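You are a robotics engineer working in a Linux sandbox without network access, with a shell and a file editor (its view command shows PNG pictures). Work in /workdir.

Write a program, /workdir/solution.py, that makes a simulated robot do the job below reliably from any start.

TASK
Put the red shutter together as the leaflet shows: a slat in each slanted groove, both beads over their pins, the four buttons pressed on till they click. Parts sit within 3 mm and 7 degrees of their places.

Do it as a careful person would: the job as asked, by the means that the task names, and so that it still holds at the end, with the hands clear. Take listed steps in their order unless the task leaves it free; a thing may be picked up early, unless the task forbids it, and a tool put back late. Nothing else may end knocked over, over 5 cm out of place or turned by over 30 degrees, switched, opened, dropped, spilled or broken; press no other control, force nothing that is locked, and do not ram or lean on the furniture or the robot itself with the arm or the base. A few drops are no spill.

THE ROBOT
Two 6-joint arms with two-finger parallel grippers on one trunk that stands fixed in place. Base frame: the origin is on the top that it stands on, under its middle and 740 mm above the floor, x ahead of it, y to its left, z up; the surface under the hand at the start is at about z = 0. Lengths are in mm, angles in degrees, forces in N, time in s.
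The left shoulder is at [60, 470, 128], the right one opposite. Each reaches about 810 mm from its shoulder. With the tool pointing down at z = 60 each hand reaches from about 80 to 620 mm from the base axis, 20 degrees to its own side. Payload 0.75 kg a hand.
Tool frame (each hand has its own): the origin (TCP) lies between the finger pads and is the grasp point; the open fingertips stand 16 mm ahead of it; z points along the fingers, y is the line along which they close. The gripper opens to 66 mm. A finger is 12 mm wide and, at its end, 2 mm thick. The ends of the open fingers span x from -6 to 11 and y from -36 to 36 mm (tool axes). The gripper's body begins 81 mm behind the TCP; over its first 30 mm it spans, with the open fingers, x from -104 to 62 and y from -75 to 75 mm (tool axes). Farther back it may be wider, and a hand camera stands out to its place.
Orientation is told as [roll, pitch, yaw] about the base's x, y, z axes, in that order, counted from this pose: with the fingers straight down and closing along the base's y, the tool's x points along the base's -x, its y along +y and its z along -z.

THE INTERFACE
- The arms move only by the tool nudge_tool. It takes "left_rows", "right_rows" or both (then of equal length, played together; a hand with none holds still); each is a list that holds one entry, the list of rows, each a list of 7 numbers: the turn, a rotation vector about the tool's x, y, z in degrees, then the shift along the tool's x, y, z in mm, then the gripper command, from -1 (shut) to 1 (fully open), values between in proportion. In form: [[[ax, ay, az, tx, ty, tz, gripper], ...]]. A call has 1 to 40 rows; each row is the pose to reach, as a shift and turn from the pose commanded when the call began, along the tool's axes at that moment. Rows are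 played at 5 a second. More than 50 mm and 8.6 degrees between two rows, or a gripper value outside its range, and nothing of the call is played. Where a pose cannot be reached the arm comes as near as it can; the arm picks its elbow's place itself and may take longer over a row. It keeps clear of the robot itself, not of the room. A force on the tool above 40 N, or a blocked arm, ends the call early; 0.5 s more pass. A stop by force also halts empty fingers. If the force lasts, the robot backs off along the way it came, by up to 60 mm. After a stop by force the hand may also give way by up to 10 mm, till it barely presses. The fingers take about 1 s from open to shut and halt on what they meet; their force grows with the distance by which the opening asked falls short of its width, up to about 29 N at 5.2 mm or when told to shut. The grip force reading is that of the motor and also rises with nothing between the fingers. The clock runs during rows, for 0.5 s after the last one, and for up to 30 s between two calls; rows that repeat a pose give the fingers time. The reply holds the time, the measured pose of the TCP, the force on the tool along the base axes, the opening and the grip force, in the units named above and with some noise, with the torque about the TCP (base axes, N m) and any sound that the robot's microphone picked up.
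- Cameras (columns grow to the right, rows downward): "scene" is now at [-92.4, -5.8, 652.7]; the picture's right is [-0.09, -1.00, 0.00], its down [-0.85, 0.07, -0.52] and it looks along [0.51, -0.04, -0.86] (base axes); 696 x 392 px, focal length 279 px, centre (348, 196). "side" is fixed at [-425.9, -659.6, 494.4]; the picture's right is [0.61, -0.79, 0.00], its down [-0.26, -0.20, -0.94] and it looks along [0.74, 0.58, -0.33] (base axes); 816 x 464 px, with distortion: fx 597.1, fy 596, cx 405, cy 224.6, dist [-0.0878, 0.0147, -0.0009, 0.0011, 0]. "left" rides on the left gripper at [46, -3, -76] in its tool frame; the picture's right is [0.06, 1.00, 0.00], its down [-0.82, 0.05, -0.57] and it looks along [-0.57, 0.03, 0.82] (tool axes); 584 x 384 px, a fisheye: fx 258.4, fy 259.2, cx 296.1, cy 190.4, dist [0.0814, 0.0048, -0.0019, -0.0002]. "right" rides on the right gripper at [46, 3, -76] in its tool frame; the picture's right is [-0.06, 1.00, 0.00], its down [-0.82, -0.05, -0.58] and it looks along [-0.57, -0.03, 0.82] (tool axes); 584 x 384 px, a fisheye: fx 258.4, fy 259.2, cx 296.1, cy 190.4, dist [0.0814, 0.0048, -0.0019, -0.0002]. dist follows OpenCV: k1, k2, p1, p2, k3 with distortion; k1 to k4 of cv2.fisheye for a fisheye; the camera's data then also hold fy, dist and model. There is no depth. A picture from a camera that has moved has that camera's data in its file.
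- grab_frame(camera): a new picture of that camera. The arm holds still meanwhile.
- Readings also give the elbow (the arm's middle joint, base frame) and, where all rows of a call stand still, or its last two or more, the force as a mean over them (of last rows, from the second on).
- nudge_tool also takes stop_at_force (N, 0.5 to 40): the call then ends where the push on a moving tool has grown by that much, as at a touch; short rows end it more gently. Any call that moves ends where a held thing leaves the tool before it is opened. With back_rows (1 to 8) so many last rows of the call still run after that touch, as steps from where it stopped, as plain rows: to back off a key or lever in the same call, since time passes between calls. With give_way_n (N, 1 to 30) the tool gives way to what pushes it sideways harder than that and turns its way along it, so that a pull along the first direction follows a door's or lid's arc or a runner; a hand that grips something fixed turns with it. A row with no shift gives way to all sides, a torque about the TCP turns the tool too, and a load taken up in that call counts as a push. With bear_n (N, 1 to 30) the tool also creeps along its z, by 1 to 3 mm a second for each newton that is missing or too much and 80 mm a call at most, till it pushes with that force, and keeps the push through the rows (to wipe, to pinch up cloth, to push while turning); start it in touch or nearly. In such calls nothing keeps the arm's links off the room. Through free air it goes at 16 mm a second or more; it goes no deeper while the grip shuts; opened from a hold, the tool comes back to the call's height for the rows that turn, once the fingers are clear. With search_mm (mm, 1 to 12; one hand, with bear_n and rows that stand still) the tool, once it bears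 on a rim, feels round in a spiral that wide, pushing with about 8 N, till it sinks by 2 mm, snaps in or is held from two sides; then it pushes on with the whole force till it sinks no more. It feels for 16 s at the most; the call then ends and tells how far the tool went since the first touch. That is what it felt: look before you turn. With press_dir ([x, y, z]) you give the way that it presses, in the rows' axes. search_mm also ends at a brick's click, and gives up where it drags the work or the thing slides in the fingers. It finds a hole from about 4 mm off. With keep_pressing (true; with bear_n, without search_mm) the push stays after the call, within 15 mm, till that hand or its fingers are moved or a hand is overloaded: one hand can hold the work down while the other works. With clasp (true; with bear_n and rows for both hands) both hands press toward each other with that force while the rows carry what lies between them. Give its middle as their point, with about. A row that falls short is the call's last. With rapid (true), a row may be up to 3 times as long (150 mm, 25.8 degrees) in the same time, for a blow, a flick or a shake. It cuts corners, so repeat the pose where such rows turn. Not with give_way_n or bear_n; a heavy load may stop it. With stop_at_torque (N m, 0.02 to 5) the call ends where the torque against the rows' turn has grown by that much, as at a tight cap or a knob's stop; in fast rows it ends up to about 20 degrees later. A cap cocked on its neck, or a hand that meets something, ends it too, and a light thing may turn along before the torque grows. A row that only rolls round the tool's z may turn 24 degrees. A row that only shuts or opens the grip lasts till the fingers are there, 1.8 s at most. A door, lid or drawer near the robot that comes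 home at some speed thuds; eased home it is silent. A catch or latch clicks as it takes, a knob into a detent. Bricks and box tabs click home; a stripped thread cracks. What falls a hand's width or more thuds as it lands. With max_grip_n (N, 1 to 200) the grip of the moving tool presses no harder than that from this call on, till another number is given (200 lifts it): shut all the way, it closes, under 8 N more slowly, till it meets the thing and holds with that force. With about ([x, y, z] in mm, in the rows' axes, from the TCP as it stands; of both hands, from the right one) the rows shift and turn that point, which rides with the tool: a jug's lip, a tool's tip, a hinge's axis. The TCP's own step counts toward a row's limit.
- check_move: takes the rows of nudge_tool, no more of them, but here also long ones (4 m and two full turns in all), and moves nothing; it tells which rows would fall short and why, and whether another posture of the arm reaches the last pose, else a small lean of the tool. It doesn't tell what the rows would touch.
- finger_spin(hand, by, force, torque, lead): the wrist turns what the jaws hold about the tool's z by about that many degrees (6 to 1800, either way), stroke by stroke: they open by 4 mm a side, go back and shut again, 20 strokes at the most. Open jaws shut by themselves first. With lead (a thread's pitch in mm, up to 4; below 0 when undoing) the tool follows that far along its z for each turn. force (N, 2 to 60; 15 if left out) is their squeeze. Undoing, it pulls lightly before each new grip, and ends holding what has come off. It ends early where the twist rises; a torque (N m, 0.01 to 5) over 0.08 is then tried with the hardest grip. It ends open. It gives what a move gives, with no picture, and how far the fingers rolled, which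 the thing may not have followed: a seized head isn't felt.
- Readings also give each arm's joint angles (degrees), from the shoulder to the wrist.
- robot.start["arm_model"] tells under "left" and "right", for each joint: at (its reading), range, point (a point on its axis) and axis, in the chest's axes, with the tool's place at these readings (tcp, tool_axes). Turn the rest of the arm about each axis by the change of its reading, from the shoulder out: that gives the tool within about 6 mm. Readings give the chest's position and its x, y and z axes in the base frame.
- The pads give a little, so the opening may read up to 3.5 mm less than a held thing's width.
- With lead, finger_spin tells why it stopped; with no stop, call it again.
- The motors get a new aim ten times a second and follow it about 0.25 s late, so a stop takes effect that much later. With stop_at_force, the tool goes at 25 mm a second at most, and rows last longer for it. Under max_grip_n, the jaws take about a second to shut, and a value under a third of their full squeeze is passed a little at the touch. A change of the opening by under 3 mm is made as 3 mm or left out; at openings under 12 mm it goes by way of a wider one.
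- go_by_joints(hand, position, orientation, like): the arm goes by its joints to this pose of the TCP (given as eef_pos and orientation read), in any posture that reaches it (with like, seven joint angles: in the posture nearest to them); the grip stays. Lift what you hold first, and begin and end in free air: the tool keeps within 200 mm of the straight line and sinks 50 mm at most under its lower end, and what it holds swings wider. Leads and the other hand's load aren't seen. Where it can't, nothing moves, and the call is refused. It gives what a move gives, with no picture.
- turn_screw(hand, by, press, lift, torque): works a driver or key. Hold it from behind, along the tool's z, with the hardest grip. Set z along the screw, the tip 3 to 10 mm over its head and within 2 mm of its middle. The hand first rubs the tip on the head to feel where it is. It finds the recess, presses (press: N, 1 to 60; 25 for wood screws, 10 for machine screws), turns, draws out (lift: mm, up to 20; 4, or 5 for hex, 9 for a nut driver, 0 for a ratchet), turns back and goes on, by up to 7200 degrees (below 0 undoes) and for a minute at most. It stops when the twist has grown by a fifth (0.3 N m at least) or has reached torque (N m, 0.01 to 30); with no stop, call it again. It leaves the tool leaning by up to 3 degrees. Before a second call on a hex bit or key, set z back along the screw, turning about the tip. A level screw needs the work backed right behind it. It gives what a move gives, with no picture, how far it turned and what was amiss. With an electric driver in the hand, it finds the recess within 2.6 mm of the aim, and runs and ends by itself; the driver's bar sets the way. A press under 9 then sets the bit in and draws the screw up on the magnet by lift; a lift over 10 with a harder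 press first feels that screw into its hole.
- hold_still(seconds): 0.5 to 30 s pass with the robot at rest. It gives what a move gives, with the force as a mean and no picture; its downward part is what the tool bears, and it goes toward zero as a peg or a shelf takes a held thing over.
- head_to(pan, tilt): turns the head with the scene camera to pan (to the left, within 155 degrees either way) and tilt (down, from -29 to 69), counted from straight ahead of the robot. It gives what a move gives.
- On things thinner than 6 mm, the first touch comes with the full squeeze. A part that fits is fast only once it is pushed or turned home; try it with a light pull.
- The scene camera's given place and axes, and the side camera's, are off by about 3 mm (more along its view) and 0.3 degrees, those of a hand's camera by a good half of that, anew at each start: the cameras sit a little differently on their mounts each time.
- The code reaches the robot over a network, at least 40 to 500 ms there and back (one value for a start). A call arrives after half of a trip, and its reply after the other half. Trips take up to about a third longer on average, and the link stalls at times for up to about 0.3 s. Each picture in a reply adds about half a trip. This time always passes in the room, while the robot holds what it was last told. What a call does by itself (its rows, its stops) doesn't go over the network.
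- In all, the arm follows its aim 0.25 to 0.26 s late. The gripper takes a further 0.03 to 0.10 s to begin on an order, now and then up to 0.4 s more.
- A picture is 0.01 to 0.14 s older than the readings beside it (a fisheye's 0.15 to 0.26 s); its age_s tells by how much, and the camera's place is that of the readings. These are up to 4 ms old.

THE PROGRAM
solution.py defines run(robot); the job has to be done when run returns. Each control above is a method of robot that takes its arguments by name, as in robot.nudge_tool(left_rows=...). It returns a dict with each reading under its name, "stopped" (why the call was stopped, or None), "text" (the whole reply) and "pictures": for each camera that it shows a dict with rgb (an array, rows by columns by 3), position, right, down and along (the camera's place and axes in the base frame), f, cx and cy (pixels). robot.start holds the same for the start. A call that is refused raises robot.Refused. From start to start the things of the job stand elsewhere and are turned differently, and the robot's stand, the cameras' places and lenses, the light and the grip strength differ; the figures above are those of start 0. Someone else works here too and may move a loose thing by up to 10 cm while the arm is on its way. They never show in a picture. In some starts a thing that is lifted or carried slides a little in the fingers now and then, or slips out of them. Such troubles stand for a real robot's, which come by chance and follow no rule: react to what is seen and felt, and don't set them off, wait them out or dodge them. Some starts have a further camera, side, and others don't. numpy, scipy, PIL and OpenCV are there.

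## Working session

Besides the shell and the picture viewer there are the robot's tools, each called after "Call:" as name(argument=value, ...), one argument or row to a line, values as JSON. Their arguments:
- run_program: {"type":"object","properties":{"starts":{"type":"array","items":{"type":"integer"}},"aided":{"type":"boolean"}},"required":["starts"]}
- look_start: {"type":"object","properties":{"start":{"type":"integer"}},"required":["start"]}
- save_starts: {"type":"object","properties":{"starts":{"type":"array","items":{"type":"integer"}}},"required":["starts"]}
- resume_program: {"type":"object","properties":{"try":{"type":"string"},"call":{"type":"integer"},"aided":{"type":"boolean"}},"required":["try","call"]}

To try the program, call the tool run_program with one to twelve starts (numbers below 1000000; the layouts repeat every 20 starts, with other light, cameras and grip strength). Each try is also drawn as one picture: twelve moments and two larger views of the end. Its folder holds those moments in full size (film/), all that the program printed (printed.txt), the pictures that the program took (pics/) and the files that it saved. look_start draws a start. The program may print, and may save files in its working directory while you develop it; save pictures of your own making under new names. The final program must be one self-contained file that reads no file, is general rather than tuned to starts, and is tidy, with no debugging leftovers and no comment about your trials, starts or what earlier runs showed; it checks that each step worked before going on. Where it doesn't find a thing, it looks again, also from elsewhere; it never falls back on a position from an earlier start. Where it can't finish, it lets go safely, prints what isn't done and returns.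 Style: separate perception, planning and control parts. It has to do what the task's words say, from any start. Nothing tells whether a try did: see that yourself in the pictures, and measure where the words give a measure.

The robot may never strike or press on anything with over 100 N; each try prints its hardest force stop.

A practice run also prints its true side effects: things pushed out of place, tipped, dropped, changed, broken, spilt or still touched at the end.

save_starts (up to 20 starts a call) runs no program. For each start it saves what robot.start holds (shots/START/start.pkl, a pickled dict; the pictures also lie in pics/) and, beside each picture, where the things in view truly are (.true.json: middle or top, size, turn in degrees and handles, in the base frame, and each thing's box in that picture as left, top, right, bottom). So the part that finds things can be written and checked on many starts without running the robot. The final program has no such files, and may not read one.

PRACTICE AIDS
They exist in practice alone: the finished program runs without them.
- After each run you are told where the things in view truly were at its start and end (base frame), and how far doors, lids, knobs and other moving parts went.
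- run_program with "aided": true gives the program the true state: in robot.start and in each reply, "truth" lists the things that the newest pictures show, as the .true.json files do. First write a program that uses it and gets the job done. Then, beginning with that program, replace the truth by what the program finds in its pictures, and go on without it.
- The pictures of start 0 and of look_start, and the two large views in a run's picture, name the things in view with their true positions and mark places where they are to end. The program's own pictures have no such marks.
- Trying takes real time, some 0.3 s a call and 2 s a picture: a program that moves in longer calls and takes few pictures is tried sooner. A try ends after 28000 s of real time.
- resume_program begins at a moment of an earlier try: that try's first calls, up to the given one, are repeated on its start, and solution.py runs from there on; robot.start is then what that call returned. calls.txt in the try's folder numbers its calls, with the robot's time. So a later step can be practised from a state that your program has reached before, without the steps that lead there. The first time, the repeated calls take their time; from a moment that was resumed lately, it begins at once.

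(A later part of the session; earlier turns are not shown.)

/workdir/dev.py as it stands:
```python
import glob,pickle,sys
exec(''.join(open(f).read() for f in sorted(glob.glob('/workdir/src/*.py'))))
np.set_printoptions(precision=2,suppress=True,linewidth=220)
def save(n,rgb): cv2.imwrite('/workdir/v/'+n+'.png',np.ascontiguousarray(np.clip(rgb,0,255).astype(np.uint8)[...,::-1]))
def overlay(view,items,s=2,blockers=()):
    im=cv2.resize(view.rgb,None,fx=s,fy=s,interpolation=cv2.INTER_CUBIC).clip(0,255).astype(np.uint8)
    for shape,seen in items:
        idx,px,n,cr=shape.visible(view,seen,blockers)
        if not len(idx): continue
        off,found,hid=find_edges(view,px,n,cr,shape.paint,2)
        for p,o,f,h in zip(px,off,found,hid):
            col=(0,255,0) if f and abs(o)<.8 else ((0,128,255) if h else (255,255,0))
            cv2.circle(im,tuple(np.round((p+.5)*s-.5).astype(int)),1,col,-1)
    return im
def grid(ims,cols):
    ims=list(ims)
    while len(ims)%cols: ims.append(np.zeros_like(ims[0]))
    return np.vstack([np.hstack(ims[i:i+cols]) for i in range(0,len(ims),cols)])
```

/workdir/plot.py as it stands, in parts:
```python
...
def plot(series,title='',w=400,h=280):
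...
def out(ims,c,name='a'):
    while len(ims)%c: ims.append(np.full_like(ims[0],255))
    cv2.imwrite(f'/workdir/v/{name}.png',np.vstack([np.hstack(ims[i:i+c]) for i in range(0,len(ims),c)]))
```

Call:
run_program(
  starts=[0,3],
)

```text
start 0: the program ran to its end; ended at 1108 s after 964 calls; force stops 0; side effects: none; picture: runs/007_start0/film.png
truly, at the start (base frame, mm): shutter slat middle [424.0, 436.0, 24.0], turned -90.0 degrees; shutter slat middle [417.0, 403.0, 24.0], turned -90.0 degrees; shutter slat middle [409.0, 370.0, 24.0], turned -90.0 degrees; shutter slat middle [402.0, 337.0, 24.0], turned -90.0 degrees; shutter slat middle [394.0, 303.0, 24.0], turned -90.0 degrees; shutter slat middle [385.0, -241.0, 24.0], turned -90.0 degrees; shutter slat middle [397.0, -273.0, 24.0], turned -90.0 degrees; shutter slat middle [409.0, -304.0, 24.0], turned -90.0 degrees; shutter slat middle [421.0, -336.0, 24.0], turned -90.0 degrees; cover bead middle [194.0, 43.0, 17.0], turned -90.0 degrees; cover bead middle [243.0, 43.0, 17.0], turned -90.0 degrees; wooden button middle [138.0, 19.0, 8.0], turned -72.0 degrees; wooden button middle [197.0, 277.0, 8.0], turned 110.0 degrees; wooden button middle [83.0, -58.0, 8.0], turned -146.0 degrees; wooden button middle [138.0, -336.0, 8.0], turned -172.0 degrees; slat comb middle [403.0, -288.0, 9.0], turned -69.0 degrees
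truly, at the end (base frame, mm): shutter slat middle [424.0, 436.0, 24.0], turned -90.0 degrees; shutter slat middle [417.0, 403.0, 24.0], turned -90.0 degrees; shutter slat middle [409.0, 370.0, 24.0], turned -90.0 degrees; shutter slat middle [402.0, 337.0, 24.0], turned -90.0 degrees; shutter slat middle [394.0, 303.0, 24.0], turned -90.0 degrees; shutter slat middle [385.0, -241.0, 24.0], turned -90.0 degrees; shutter slat middle [397.0, -273.0, 24.0], turned -90.0 degrees; shutter slat middle [409.0, -304.0, 24.0], turned -90.0 degrees; shutter slat middle [421.0, -336.0, 24.0], turned -90.0 degrees; cover bead middle [194.0, 43.0, 17.0], turned -90.0 degrees; cover bead middle [243.0, 43.0, 17.0], turned -90.0 degrees; wooden button middle [138.0, 19.0, 8.0], turned -72.0 degrees; wooden button middle [197.0, 277.0, 8.0], turned 110.0 degrees; wooden button middle [83.0, -58.0, 8.0], turned -146.0 degrees; wooden button middle [138.0, -336.0, 8.0], turned -172.0 degrees; red shutter frame middle [390.0, 20.0, 40.0], turned -90.0 degrees

start 3: the program ran to its end; ended at 745 s after 964 calls; force stops 0; side effects: none; picture: runs/007_start3/film.png
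truly, at the start (base frame, mm): shutter slat middle [363.0, 350.0, 24.0], turned -90.0 degrees; shutter slat middle [373.0, 318.0, 24.0], turned -90.0 degrees; shutter slat middle [383.0, 285.0, 24.0], turned -90.0 degrees; shutter slat middle [393.0, 253.0, 24.0], turned -90.0 degrees; shutter slat middle [402.0, 220.0, 24.0], turned -90.0 degrees; shutter slat middle [379.0, -362.0, 24.0], turned -90.0 degrees; shutter slat middle [364.0, -393.0, 24.0], turned -90.0 degrees; shutter slat middle [348.0, -423.0, 24.0], turned -90.0 degrees; shutter slat middle [333.0, -453.0, 24.0], turned -90.0 degrees; cover bead middle [179.0, -95.0, 17.0], turned -92.0 degrees; cover bead middle [227.0, -98.0, 17.0], turned -92.0 degrees; wooden button middle [185.0, 156.0, 8.0], turned 116.0 degrees; wooden button middle [121.0, 32.0, 8.0], turned 6.0 degrees; wooden button middle [183.0, -450.0, 8.0], turned 130.0 degrees; wooden button middle [115.0, -169.0, 8.0], turned -137.0 degrees; red shutter frame middle [390.0, -80.0, 40.0], turned -90.0 degrees
truly, at the end (base frame, mm): shutter slat middle [363.0, 350.0, 24.0], turned -90.0 degrees; shutter slat middle [373.0, 318.0, 24.0], turned -90.0 degrees; shutter slat middle [383.0, 285.0, 24.0], turned -90.0 degrees; shutter slat middle [393.0, 253.0, 24.0], turned -90.0 degrees; shutter slat middle [402.0, 220.0, 24.0], turned -90.0 degrees; shutter slat middle [379.0, -362.0, 24.0], turned -90.0 degrees; shutter slat middle [364.0, -393.0, 24.0], turned -90.0 degrees; shutter slat middle [348.0, -423.0, 24.0], turned -90.0 degrees; shutter slat middle [333.0, -453.0, 24.0], turned -90.0 degrees; cover bead middle [179.0, -95.0, 17.0], turned -92.0 degrees; cover bead middle [227.0, -98.0, 17.0], turned -92.0 degrees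; wooden button middle [185.0, 156.0, 8.0], turned 116.0 degrees; wooden button middle [121.0, 32.0, 8.0], turned 6.0 degrees; wooden button middle [183.0, -450.0, 8.0], turned 130.0 degrees; wooden button middle [115.0, -169.0, 8.0], turned -137.0 degrees; red shutter frame middle [390.0, -80.0, 40.0], turned -90.0 degrees
```

```bash
cd /workdir; ls runs; cat > t6.py <<'E'
from dev import *
import plot as P
ims=[]
for run in sorted(glob.glob('runs/*'))[-2:]:
    log=pickle.load(open(run+'/log.pkl','rb'))
    for side in ('right','left'):
        for j in range(6):
            L=[l for l in log if l[0]==side and l[1]==j]; W=np.array([1,1,1,2,2,2])
            u=np.array([l[2] for l in L]); f=lambda l,k:((l[3][:,j]*W)@(l[k]*W))/((l[3][:,j]*W)@(l[3][:,j]*W))
            d=np.array([f(l,5) for l in L]); d1=np.array([f(l,4) for l in L]); o=np.argsort(u)
            ims.append(P.plot([(u[o],d[o]),(u[o],(d-d1)[o])],f'{run[5:]} {side} {j}',300,230))
P.out(ims,6)
E
python3 t6.py
```

```text
002_start1
003_start0
004_start0
005_start0
006_start0
007_start0
007_start3
```

View /workdir/v/a.png

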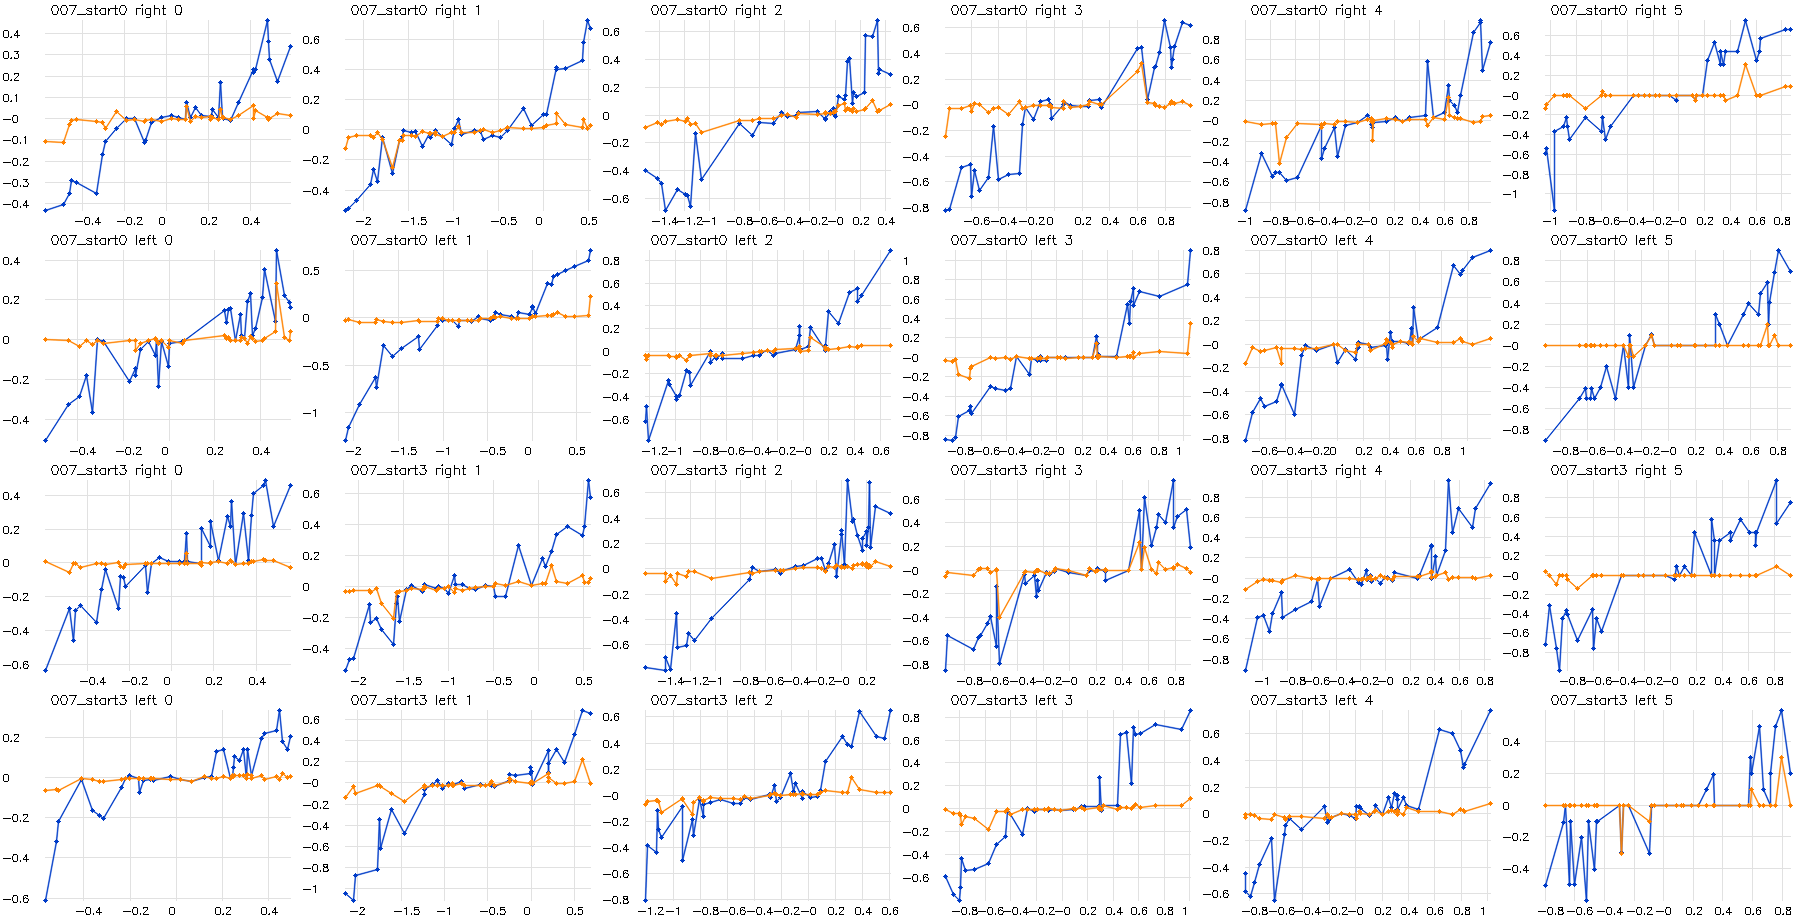

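```bash
cd /workdir; cat > t6.py <<'E'
from dev import *
import plot as P
ims=[]
for run in sorted(glob.glob('runs/*'))[-2:-1]:
    log=pickle.load(open(run+'/log.pkl','rb'))
    for side in ('right','left'):
        for j in range(6):
            L=[l for l in log if l[0]==side and l[1]==j]; W=np.array([1,1,1,2,2,2])
            u=np.array([l[2] for l in L]); f=lambda l,k:((l[3][:,j]*W)@(l[k]*W))/((l[3][:,j]*W)@(l[3][:,j]*W))
            d=np.array([f(l,5) for l in L]); q=np.cumsum(d); off=u-d
            up=d>.12; dn=d<-.12; st=~up&~dn
            ims.append(P.plot([([q[i],q[i]],[off[i],off[i]]) for i in range(0)]+[(q[m][np.argsort(q[m])],off[m][np.argsort(q[m])]) for m in (up,dn)]+[(np.sort(q),np.full(len(q),off.min()))],f'{run[5:]} {side} {j}',400,230))
P.out(ims,4)
E
python3 t6.py
```

```text
(no output)
```

View /workdir/v/a.png

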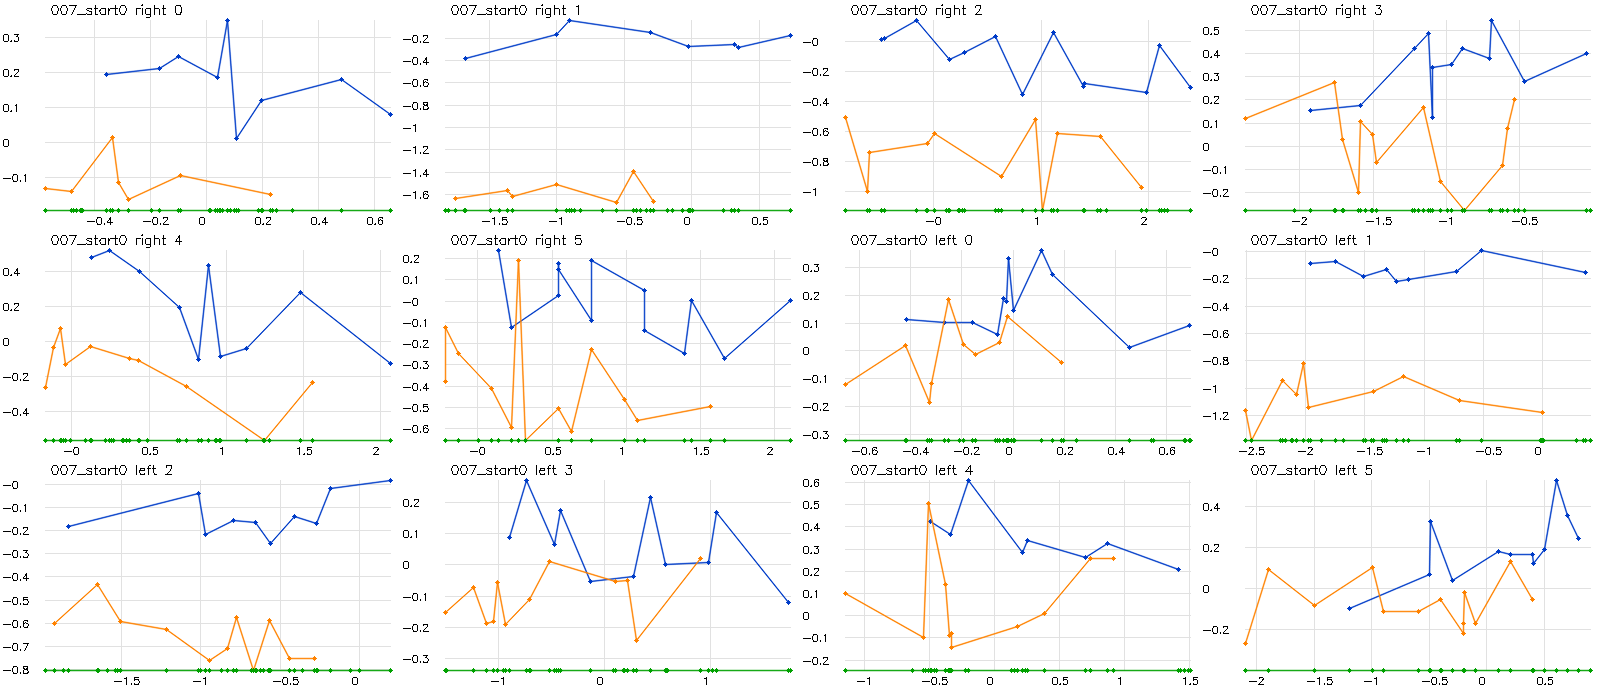

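```bash
cd /workdir && ls && wc -l src/*.py
```

```text
base_dev.py
dev.py
exp1.py
exp2.py
exp3.py
exp4.py
exp5.py
geo.py
kin1.py
meas1.py
meas2.py
pics
plot.py
runs
sheet.py
shots
solution.py
src
start0
t1.py
t2.py
t3.py
t4.py
t5.py
t6.py
truth.py
v
    4 src/00_head.py
  106 src/a_geometry.py
    9 src/b_parts.py
  175 src/c_vision.py
   22 src/d_shapes.py
   57 src/e_kinematics.py
   84 src/g_arm.py
  457 total
```

```bash
cd /workdir && cat src/00_head.py src/a_geometry.py src/b_parts.py src/c_vision.py src/d_shapes.py
```

```text
import cv2
import numpy as np
from scipy.spatial.transform import Rotation

# ============================== geometry ==============================

X, Y, Z = np.eye(3)
DOWN = np.diag([-1.0, 1.0, -1.0])       # tool axes with the fingers straight down


def pose(position=(0, 0, 0), turn=(0, 0, 0)):
    """4 x 4 transform from a shift and a rotation vector in degrees."""
    out = np.eye(4)
    out[:3, :3] = cv2.Rodrigues(np.radians(np.asarray(turn, float)))[0]
    out[:3, 3] = position
    return out


def turned(vector):
    return pose(turn=vector)


def from_axes(rotation, position):
    out = np.eye(4)
    u, _, v = np.linalg.svd(np.asarray(rotation, float))
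    out[:3, :3], out[:3, 3] = u @ v, position
    return out


def tool_pose(position, angles=(0, 0, 0)):
    """Tool pose from a position and [roll, pitch, yaw] as the robot tells them."""
    return from_axes(Rotation.from_euler("xyz", angles, degrees=True).as_matrix() @ DOWN, position)


def inv(t):
    out = np.eye(4)
    out[:3, :3] = t[:3, :3].T
    out[:3, 3] = -t[:3, :3].T @ t[:3, 3]
    return out


def apply(t, points):
    return np.asarray(points, float) @ t[:3, :3].T + t[:3, 3]


def turn_of(t):
    return Rotation.from_matrix(t[:3, :3]).as_rotvec(degrees=True)


def gap(a, b):
    """Shift and turn that lead from pose a to pose b, along the axes that both are given in."""
    return np.r_[b[:3, 3] - a[:3, 3], turn_of(b @ inv(a))]


def nudged(t, step):
    """Pose t after the shift and turn that gap() tells."""
    out = turned(step[3:]) @ t
    out[:3, 3] = t[:3, 3] + step[:3]
    return out


def shifted(t, shift):
    return pose(shift) @ t


def unit(v):
    v = np.asarray(v, float)
    return v / np.maximum(np.linalg.norm(v, axis=-1, keepdims=True), 1e-9)


def norm(v):
    return float(np.linalg.norm(v))


def heading(t):
    return float(np.degrees(np.arctan2(t[1, 0], t[0, 0])))


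class Box:
    """A block: the pose of its middle and its size."""

    def __init__(self, place, size):
        self.place, self.half = place, np.asarray(size, float) / 2

    @staticmethod
    def between(low, high):
        low, high = np.minimum(low, high), np.maximum(low, high)
        return Box(pose((low + high) / 2), high - low)

    def moved(self, t):
        return Box(t @ self.place, 2 * self.half)

    def grown(self, by):
        return Box(self.place, 2 * (self.half + by))

    def distance(self, points):
        over = np.abs(apply(inv(self.place), points)) - self.half
        return np.linalg.norm(np.maximum(over, 0), axis=-1) + np.minimum(over.max(-1), 0)

    def hides(self, points, eye):
        """Whether the block lies between each point and the eye."""
        back = inv(self.place)
        start = apply(back, points)
        way = apply(back, eye) - start
        way = np.where(np.abs(way) < 1e-9, 1e-9, way)
        a, b = (-self.half - start) / way, (self.half - start) / way
        enter, leave = np.minimum(a, b).max(-1), np.maximum(a, b).min(-1)
        return (enter < leave) & (leave > 0) & (enter < 1)


# ============================== the kit ==============================
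# Frame axes: origin on the table under its middle, y along it and away from the heart, z up.

FRAME_TOP, FRAME_FOOT = 51.0, 9.0
SLANT = 30.0
GROOVE_FLOOR = 15.0
GROOVE_MOUTHS = -119.3 + 33.0 * np.arange(9)
SLAT = np.array([158.0, 7.0, 36.0])

# ============================== perception ==============================

GAMMA = 1.5


class View:
    """A picture with its camera's lens and the place that the robot gives for it."""

    def __init__(self, picture):
        self.rgb = cv2.GaussianBlur(np.asarray(picture["rgb"], np.float32) ** GAMMA, (0, 0), 0.6) ** (1 / GAMMA)
        self.size = np.array(self.rgb.shape[1::-1])
        self.focal = np.array([picture["f"], picture.get("fy", picture["f"])], float)
        self.centre = np.array([picture["cx"], picture["cy"]], float) - 0.5
        self.fisheye = picture.get("model") == "fisheye"
        self.k = np.r_[picture.get("dist", []), np.zeros(4)][:4]
        axes = np.array([picture["right"], picture["down"], picture["along"]], float).T
        self.place = from_axes(axes, picture["position"])

    def bend(self, t):
        t2, k = t * t, self.k
        return 1 + t2 * (k[0] + t2 * (k[1] + t2 * (k[2] + t2 * k[3])))

    def pixels(self, points):
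        """Where points, given in the camera's axes, show."""
        if self.fisheye:
            off = np.hypot(points[..., 0], points[..., 1]) + 1e-9
            angle = np.minimum(np.arctan2(off, points[..., 2]), 1.6)
            scale = angle * self.bend(angle) / off
        else:
            scale = 1 / np.maximum(points[..., 2], 1e-3)
        return points[..., :2] * scale[..., None] * self.focal + self.centre

    def rays(self, pixels):
        flat = (np.asarray(pixels, float) - self.centre) / self.focal
        off = np.linalg.norm(flat, axis=-1, keepdims=True) + 1e-9
        angle = off if self.fisheye else np.arctan(off)
        for _ in range(10 if self.fisheye else 0):
            angle = off / self.bend(angle)
        return np.concatenate([flat / off * np.sin(angle), np.cos(angle)], -1)

    def on_level(self, pixels, height, place):
        """The points at that height which show at these pixels, with the camera at place."""
        way = self.rays(pixels) @ place[:3, :3].T
        return place[:3, 3] + way * ((height - place[2, 3]) / np.minimum(way[..., 2:], -1e-3))

    def shows(self, pixels, margin=4):
        inside = ((pixels > margin) & (pixels < self.size - 1 - margin)).all(-1)
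        if self.fisheye:
            inside &= np.linalg.norm(pixels - self.centre, axis=-1) < 0.5 * self.size[0] - margin
        return inside

    def colours(self, pixels):
        flat = pixels.reshape(-1, pixels.shape[-2], 2).astype(np.float32)
        out = cv2.remap(self.rgb, flat, None, cv2.INTER_LINEAR, borderMode=cv2.BORDER_REPLICATE)
        return out.reshape(pixels.shape[:-1] + (3,))


def ramp(value, low, high):
    return np.clip((value - low) / (high - low), 0, 1)


def red(c):
    return ramp((c[..., 0] - 2 * c[..., 1] + c[..., 2]) / (c[..., 0] + 40), 0.08, 0.2) * ramp(c[..., 0], 35, 55) \
        * ramp(c[..., 0] - c[..., 2], 15, 35)


def green(c):
    return ramp((2 * c[..., 1] - c[..., 0] - c[..., 2]) / (c[..., 1] + 30), 0.07, 0.14) \
        * ramp(c[..., 1] - c[..., 0], 0, 8)


def pale(c):
    top = c.max(-1)
    return (1 - ramp((top - c.min(-1)) / (top + 10), 0.3, 0.42)) * ramp(top, 70, 100) * (1 - green(c))


def black(c):
    tint = np.maximum(1.6 * (c[..., 0] - c[..., 1]), 4 * (c[..., 1] - np.maximum(c[..., 0], c[..., 2])))
    return 1 - ramp(np.maximum(c.max(-1), tint + 15), 55, 75)


class Shape:
    """A solid's edges as sample points, each with its direction and the normals of its two faces."""

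    def __init__(self, edges, paint, solids=(), spacing=4.0):
        rows = []
        for a, b, first, second in edges:
            a, b = np.asarray(a, float), np.asarray(b, float)
            length = norm(b - a)
            trim = min(1.5 / length, 0.3)
            for t in np.linspace(trim, 1 - trim, max(3, int(length / spacing))):
                rows.append([a + t * (b - a), unit(b - a), unit(first), unit(second)])
        self.points, self.along, self.first, self.second = np.array(rows).transpose(1, 0, 2)
        self.paint, self.solids = paint, list(solids)

    def visible(self, view, seen, blockers):
        """Edge points in view, for the pose `seen` in the camera's axes: index, pixel, outward normal."""
        eye = inv(seen)[:3, 3]
        sight = unit(eye - self.points)
        one, two = (sight * self.first).sum(1), (sight * self.second).sum(1)
        pixels = view.pixels(apply(seen, self.points))
        keep = (np.maximum(one, two) > 0.1) & view.shows(pixels)
        lifted = self.points + 0.3 * (self.first + self.second)
        for box in self.solids + [b.moved(inv(seen)) for b in blockers]:
            keep[keep] = ~box.hides(lifted[keep], eye)
        index = np.flatnonzero(keep)
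        own = np.where((one > 0.1)[index, None], self.first[index], self.second[index])
        other = self.first[index] + self.second[index] - own
        inward = own * (own * other).sum(1, keepdims=True) - other
        tangent = unit(view.pixels(apply(seen, self.points[index] + 0.2 * self.along[index])) - pixels[index])
        normal = tangent[:, ::-1] * [1, -1]
        side = view.pixels(apply(seen, self.points[index] + 0.2 * inward)) - pixels[index]
        normal *= -np.sign((side * normal).sum(1, keepdims=True))
        crease = np.minimum(one, two)[index] > 0
        return index, pixels[index], normal, crease


def find_edges(view, pixels, normals, crease, paint, reach):
    """Searches along each normal for where the paint ends: offset in pixels, found, hidden by a finger."""
    steps = np.arange(-reach - 2.5, reach + 2.6, 0.5)
    strip = view.colours(pixels[:, None] + normals[:, None] * steps[:, None])
    inner = (strip[:, 0:-10] + strip[:, 1:-9] + strip[:, 2:-8]) / 3
    outer = (strip[:, 8:-2] + strip[:, 9:-1] + strip[:, 10:]) / 3
    change = inner - outer
    light = strip ** GAMMA
    slope = ((light[:, 4:-6] - light[:, 6:-4]) * unit(change)).sum(-1)
    offsets = steps[5:-5]
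    score = np.minimum(np.linalg.norm(change, axis=-1), 90) * paint(inner) * (1 - black(outer))
    score *= np.where(crease[:, None], change.sum(-1) > 0, 1)
    if reach > 6:
        score *= np.where(crease[:, None], 1, 1 - 0.6 * paint(outer))
    score *= 1 - 0.5 * (offsets / reach) ** 2
    peak = (slope[:, 1:-1] >= slope[:, :-2]) & (slope[:, 1:-1] > slope[:, 2:])
    best = (score[:, 1:-1] * peak).argmax(1) + 1
    row = np.arange(len(best))
    before, at, after = slope[row, best - 1], slope[row, best], slope[row, best + 1]
    fine = 0.25 * (before - after) / np.minimum(before - 2 * at + after, -1e-6)
    found = (score[row, best] > 16) & peak[row, best - 1]
    middle = len(offsets) // 2
    hidden = np.maximum(black(inner[:, middle]), black(outer[:, middle])) > 0.5
    return offsets[best] + np.clip(fine, -0.3, 0.3), found, hidden


class Fit:
    """A pose in the camera's axes, with how well the picture bears it out."""

    def __init__(self, seen, count, share, covariance):
        self.seen, self.count, self.share, self.covariance = seen, count, share, covariance


def fit_shape(view, shape, seen, spread, reaches=(8, 5, 3, 2), pivot=None, blockers=()):
    """Moves the shape from the pose `seen` till its edges lie on the picture's.

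    spread holds the uncertainty of that pose: three shifts and three turns in the axes `pivot`."""
    pivot = np.eye(4) if pivot is None else pivot
    local, state, weight = inv(pivot) @ seen, np.zeros(6), 1 / np.asarray(spread, float) ** 2
    placed = lambda s: pivot @ pose(s[:3], s[3:]) @ local
    for reach in reaches:
        index, pixels, normals, crease = shape.visible(view, placed(state), blockers)
        if len(index) < 6:
            return Fit(seen, 0, 0.0, np.diag(1 / weight))
        offsets, found, hidden = find_edges(view, pixels, normals, crease, shape.paint, reach)
        points, normals = shape.points[index[found]], normals[found]
        marks = pixels[found] + normals * offsets[found, None]
        misfit = lambda s: ((view.pixels(apply(placed(s), points)) - marks) * normals).sum(1)
        for scale in (reach / 2, reach / 4, reach / 5):
            errors = misfit(state)
            slopes = np.stack([(misfit(state + 0.01 * d) - errors) / 0.01 for d in np.eye(6)], 1)
            trust = 1 / (1 + (errors / scale) ** 2) ** 2 / (0.5 * reach) ** 2
            information = slopes.T @ (slopes * trust[:, None]) + np.diag(weight)
            state = state - np.linalg.solve(information, slopes.T @ (errors * trust) + weight * state)
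    count = int((np.abs(misfit(state)) < 0.8).sum())
    return Fit(placed(state), count, count / max(1, int((found | ~hidden).sum())), np.linalg.inv(information))


def frame_shape():
    top, foot, edges = FRAME_TOP, FRAME_FOOT, []
    for s in (1, -1):
        edges += [((100 * s, -200, top), (100 * s, 200, top), Z, s * X),
                  ((100 * s, -165, foot), (100 * s, 165, foot), -Z, s * X),
                  ((-100, 200 * s, top), (100, 200 * s, top), Z, s * Y),
                  ((70 * s, -135, foot), (70 * s, 160, foot), -Z, -s * X)]
        corners = np.r_[-135, np.c_[GROOVE_MOUTHS - 6.5, GROOVE_MOUTHS + 6.5].ravel(), 180]
        edges += [((70 * s, a, top), (70 * s, b, top), Z, -s * X) for a, b in corners.reshape(-1, 2)]
        for y in GROOVE_MOUTHS:
            edges += [((70 * s, y - 6.5, top), (80 * s, y - 6.5, top), Z, Y + Z),
                      ((70 * s, y + 6.5, top), (80 * s, y + 6.5, top), Z, -Y),
                      ((80 * s, y - 6.5, top), (80 * s, y + 6.5, top), Z, -s * X)]
    edges += [((-70, -135, top), (70, -135, top), Z, Y), ((-70, 180, top), (70, 180, top), Z, -Y),
              ((-70, -135, foot), (70, -135, foot), -Z, Y)]
    solids = [Box.between((70 * s, -200, foot), (100 * s, 200, top)) for s in (1, -1)]
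    solids += [Box.between((-70, -200, foot), (70, -135, top)), Box.between((-70, 180, foot), (70, 200, top))]
    return Shape(edges, red, solids)


FRAME_SHAPE = frame_shape()
```

```bash
cd /workdir && cat src/e_kinematics.py src/g_arm.py; cat dev.py truth.py; cat exp5.py
```

```text
# ============================== planning: the arms' kinematics ==============================

JOINTS = [0, 1, 3, 4, 5, 6]                 # the readings hold a seventh joint that never moves


class Chain:
    """Forward and inverse kinematics of one arm, in the base frame."""

    def __init__(self, model, chest):
        self.home = np.array(model["at"])[JOINTS]
        self.limits = np.array(model["range"])[JOINTS]
        self.axes = unit(np.array(model["axis"])[JOINTS]) @ chest[:3, :3].T
        self.points = apply(chest, np.array(model["point"])[JOINTS])
        self.tool = chest @ from_axes(np.array(model["tool_axes"]).T, model["tcp"])

    def frames(self, q):
        """The tool's pose, and each joint's axis and a point on it."""
        t, axes, points = np.eye(4), np.empty((6, 3)), np.empty((6, 3))
        for j in range(6):
            axes[j], points[j] = t[:3, :3] @ self.axes[j], apply(t, self.points[j])
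            step = turned(self.axes[j] * (q[j] - self.home[j]))
            step[:3, 3] = self.points[j] - step[:3, :3] @ self.points[j]
            t = t @ step
        return t @ self.tool, axes, points

    def forward(self, q):
        return self.frames(q)[0]

    def jacobian(self, q):
        tool, axes, points = self.frames(q)
        return tool, np.vstack([np.radians(np.cross(axes, tool[:3, 3] - points)).T, axes.T])

    def solve(self, target, q):
        """Joint angles near q that give this pose, or None."""
        q, scale = np.array(q, float), np.array([1, 1, 1, 4, 4, 4.0])
        for _ in range(40):
            tool, jacobian = self.jacobian(q)
            error = gap(tool, target) * scale
            if norm(error) < 0.01:
                return q
            jacobian = jacobian * scale[:, None]
            step = np.linalg.solve(jacobian.T @ jacobian + 0.02 * np.eye(6), jacobian.T @ error)
            q += step * min(1, 15 / np.abs(step).max())
        return None

    def loads(self, q):
        """Roughly the torque of the arm's weight about each joint, in N m."""
        tool, axes, points = self.frames(q)
        masses = [(1, 0.8, 0.3 * points[1] + 0.7 * points[2]), (2, 0.6, 0.5 * (points[2] + points[4])),
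                  (4, 0.9, 0.5 * (points[4] + tool[:3, 3]))]
        out = np.zeros(6)
        for last, mass, place in masses:
            arms = np.cross(place - points[:last + 1], -Z * mass * 9.81e-3)
            out[:last + 1] += (arms * axes[:last + 1]).sum(1)
        return out


# ============================== control ==============================

SLACK = np.array([0.28, 1.1, 0.36, 0.16, 0.24, 0.24])    # how far an aim goes back before its joint follows


class Arm:
    """One arm: keeps track of its aim and brings it to poses, as its motors read them."""

    def __init__(self, link, side):
        self.link, self.side = link, side
        start = link.reading
        chest = from_axes(np.array(start["chest axes"]).T, start["chest position"])
        self.chain = Chain(start["arm_model"][side], chest)
        self.aim = self.read()
        self.opening = self.width()
        self.way = np.zeros(6)

    def value(self, name):
        return self.link.reading[f"{self.side}_{name}"]

    def read(self):
        return tool_pose(self.value("eef_pos"), self.value("orientation"))

    def width(self):
        return self.value("width")

    def joints(self):
        rough = np.array(self.value("joint angles"))[JOINTS]
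        exact = self.chain.solve(self.read(), rough)
        return rough if exact is None or np.abs(exact - rough).max() > 1 else exact

    def play(self, poses, **options):
        """Plays these aims, one a row."""
        back, grip = inv(self.aim), float(np.clip(self.opening / 33 - 1, -1, 1))
        rows = [[*turn_of(back @ p).tolist(), *(back @ p)[:3, 3].tolist(), grip] for p in poses]
        reply = self.link.call("nudge_tool", **{f"{self.side}_rows": [rows]}, **options)
        self.aim = poses[-1]
        return reply

    def between(self, a, b, speed):
        step = gap(a, b)
        count = int(np.ceil(max(norm(step[:3]) / speed, norm(step[3:]) / 7, 1)))
        return [nudged(a, step * i / count) for i in range(1, count + 1)]

    def move(self, *targets, speed=35):
        poses = []
        for target in targets:
            poses += self.between(poses[-1] if poses else self.aim, target, speed)
        last = self.chain.solve(poses[-2] if len(poses) > 1 else self.aim, self.joints())
        for i in range(0, len(poses), 40):
            self.play(poses[i:i + 40])
        self.way = np.sign(self.chain.solve(self.aim, self.joints()) - last)

    def settle(self, target, within=0.25, tries=8):
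        for n in range(tries):
            q, error = self.joints(), gap(self.read(), target)
            self.link.note('settle', n, error, self.chain.solve(self.aim, q) - q, self.way.copy())
            if norm(error[:3]) < within and norm(error[3:]) < 0.6 * within:
                return n
            jacobian = self.chain.jacobian(q)[1]
            change = np.linalg.solve(jacobian, error)
            effect = np.linalg.norm(jacobian * change * np.array([1, 1, 1, 1.7, 1.7, 1.7])[:, None], axis=0)
            change[effect < 0.3 * within] = 0
            turns = change * self.way < 0
            self.way = np.where(change == 0, self.way, np.sign(change))
            aim = self.chain.solve(self.aim, q) + change + turns * self.way * SLACK * 0.8
            eased = aim - np.array([0, 0.45 * self.way[1], 0, 0, 0, 0])
            self.play([self.chain.forward(a) for a in (eased, eased, aim)])
            self.link.note('step', change, self.joints() - q, turns)
        return -1


class Link:
    def __init__(self, robot):
        self.robot, self.reading, self.log = robot, dict(robot.start), []

    def note(self, *a):
        self.log.append(a)

    def call(self, name, **arguments):
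        reply = getattr(self.robot, name)(**arguments)
        self.reading.update(reply)
        return reply

import glob,pickle,sys
exec(''.join(open(f).read() for f in sorted(glob.glob('/workdir/src/*.py'))))
np.set_printoptions(precision=2,suppress=True,linewidth=220)
def save(n,rgb): cv2.imwrite('/workdir/v/'+n+'.png',np.ascontiguousarray(np.clip(rgb,0,255).astype(np.uint8)[...,::-1]))
def overlay(view,items,s=2,blockers=()):
    im=cv2.resize(view.rgb,None,fx=s,fy=s,interpolation=cv2.INTER_CUBIC).clip(0,255).astype(np.uint8)
    for shape,seen in items:
        idx,px,n,cr=shape.visible(view,seen,blockers)
        if not len(idx): continue
        off,found,hid=find_edges(view,px,n,cr,shape.paint,2)
        for p,o,f,h in zip(px,off,found,hid):
            col=(0,255,0) if f and abs(o)<.8 else ((0,128,255) if h else (255,255,0))
            cv2.circle(im,tuple(np.round((p+.5)*s-.5).astype(int)),1,col,-1)
    return im
def grid(ims,cols):
    ims=list(ims)
    while len(ims)%cols: ims.append(np.zeros_like(ims[0]))
    return np.vstack([np.hstack(ims[i:i+cols]) for i in range(0,len(ims),cols)])
import json,glob,pickle,numpy as np
def things(s):
    th={}
    for f in glob.glob(f'/workdir/shots/{s}/pics/*.true.json'):
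        for t in json.load(open(f))['things']:
            th[(t['name'],tuple(t['centre']))]=t
    return [th[k] for k in sorted(th)]
def start(s): return pickle.load(open(f'/workdir/shots/{s}/start.pkl','rb'))
if __name__=='__main__':
  for s in range(20):
    T=things(s)
    g=lambda n:[t for t in T if n in t['name']]
    sl=np.array([t['centre'] for t in g('shutter slat')])
    out=[]
    for side in (sl[sl[:,1]>0],sl[sl[:,1]<0]):
        side=side[np.argsort(side[:,1])]; d=side[-1]-side[0]
        out.append((len(side),side.mean(0)[:2].round().tolist(),round(np.degrees(np.arctan2(-d[0],d[1]))),round(np.hypot(d[0],d[1])/(len(side)-1),1)))
    print(s,'F',[(t['centre'][:2],t['yaw']) for t in g('frame')],'B',[(t['centre'][:2],t['yaw']) for t in g('bead')][:1],out,[tuple(int(v) for v in t['centre'][:2]) for t in g('button')], set(t['name'] for t in T)-{'cover bead','shutter slat','wooden button','red shutter frame'})
import pickle
def run(robot):
    link=Link(robot); L=Arm(link,'left'); R=Arm(link,'right'); rng=np.random.default_rng(0); log=[]
    L.move(tool_pose([300,420,260])); R.move(tool_pose([350,-300,230]))
    for A,p,a in ((R,[340,-70,130],[30,0,0]),(L,[330,330,130],[0,0,0])):
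        link.call('go_by_joints',hand=A.side,position=p,orientation=a); A.aim=tool_pose(p,a)
        q0=A.joints(); aim=A.chain.solve(A.aim,q0); a0=aim.copy()
        for j,amp in enumerate((.5,1.4,.9,.9,.9,.9)):
            for k in range(40):
                q=A.joints(); before=A.read(); J=A.chain.jacobian(q)[1]
                u=rng.uniform(-amp,amp)-0.15*(q[j]-q0[j])+[0,-.9,-.35,0,0,0][j]
                aim[j]=q[j]+u; T=A.chain.forward(aim); A.play([T]); mid=A.read(); A.play([T])
                log.append((A.side,j,u,J,gap(before,mid),gap(before,A.read()),A.joints()-q,aim-A.joints()))
            aim[j]=A.joints()[j]+[0,-.9,-.35,0,0,0][j]
    pickle.dump(log,open('log.pkl','wb'))
```

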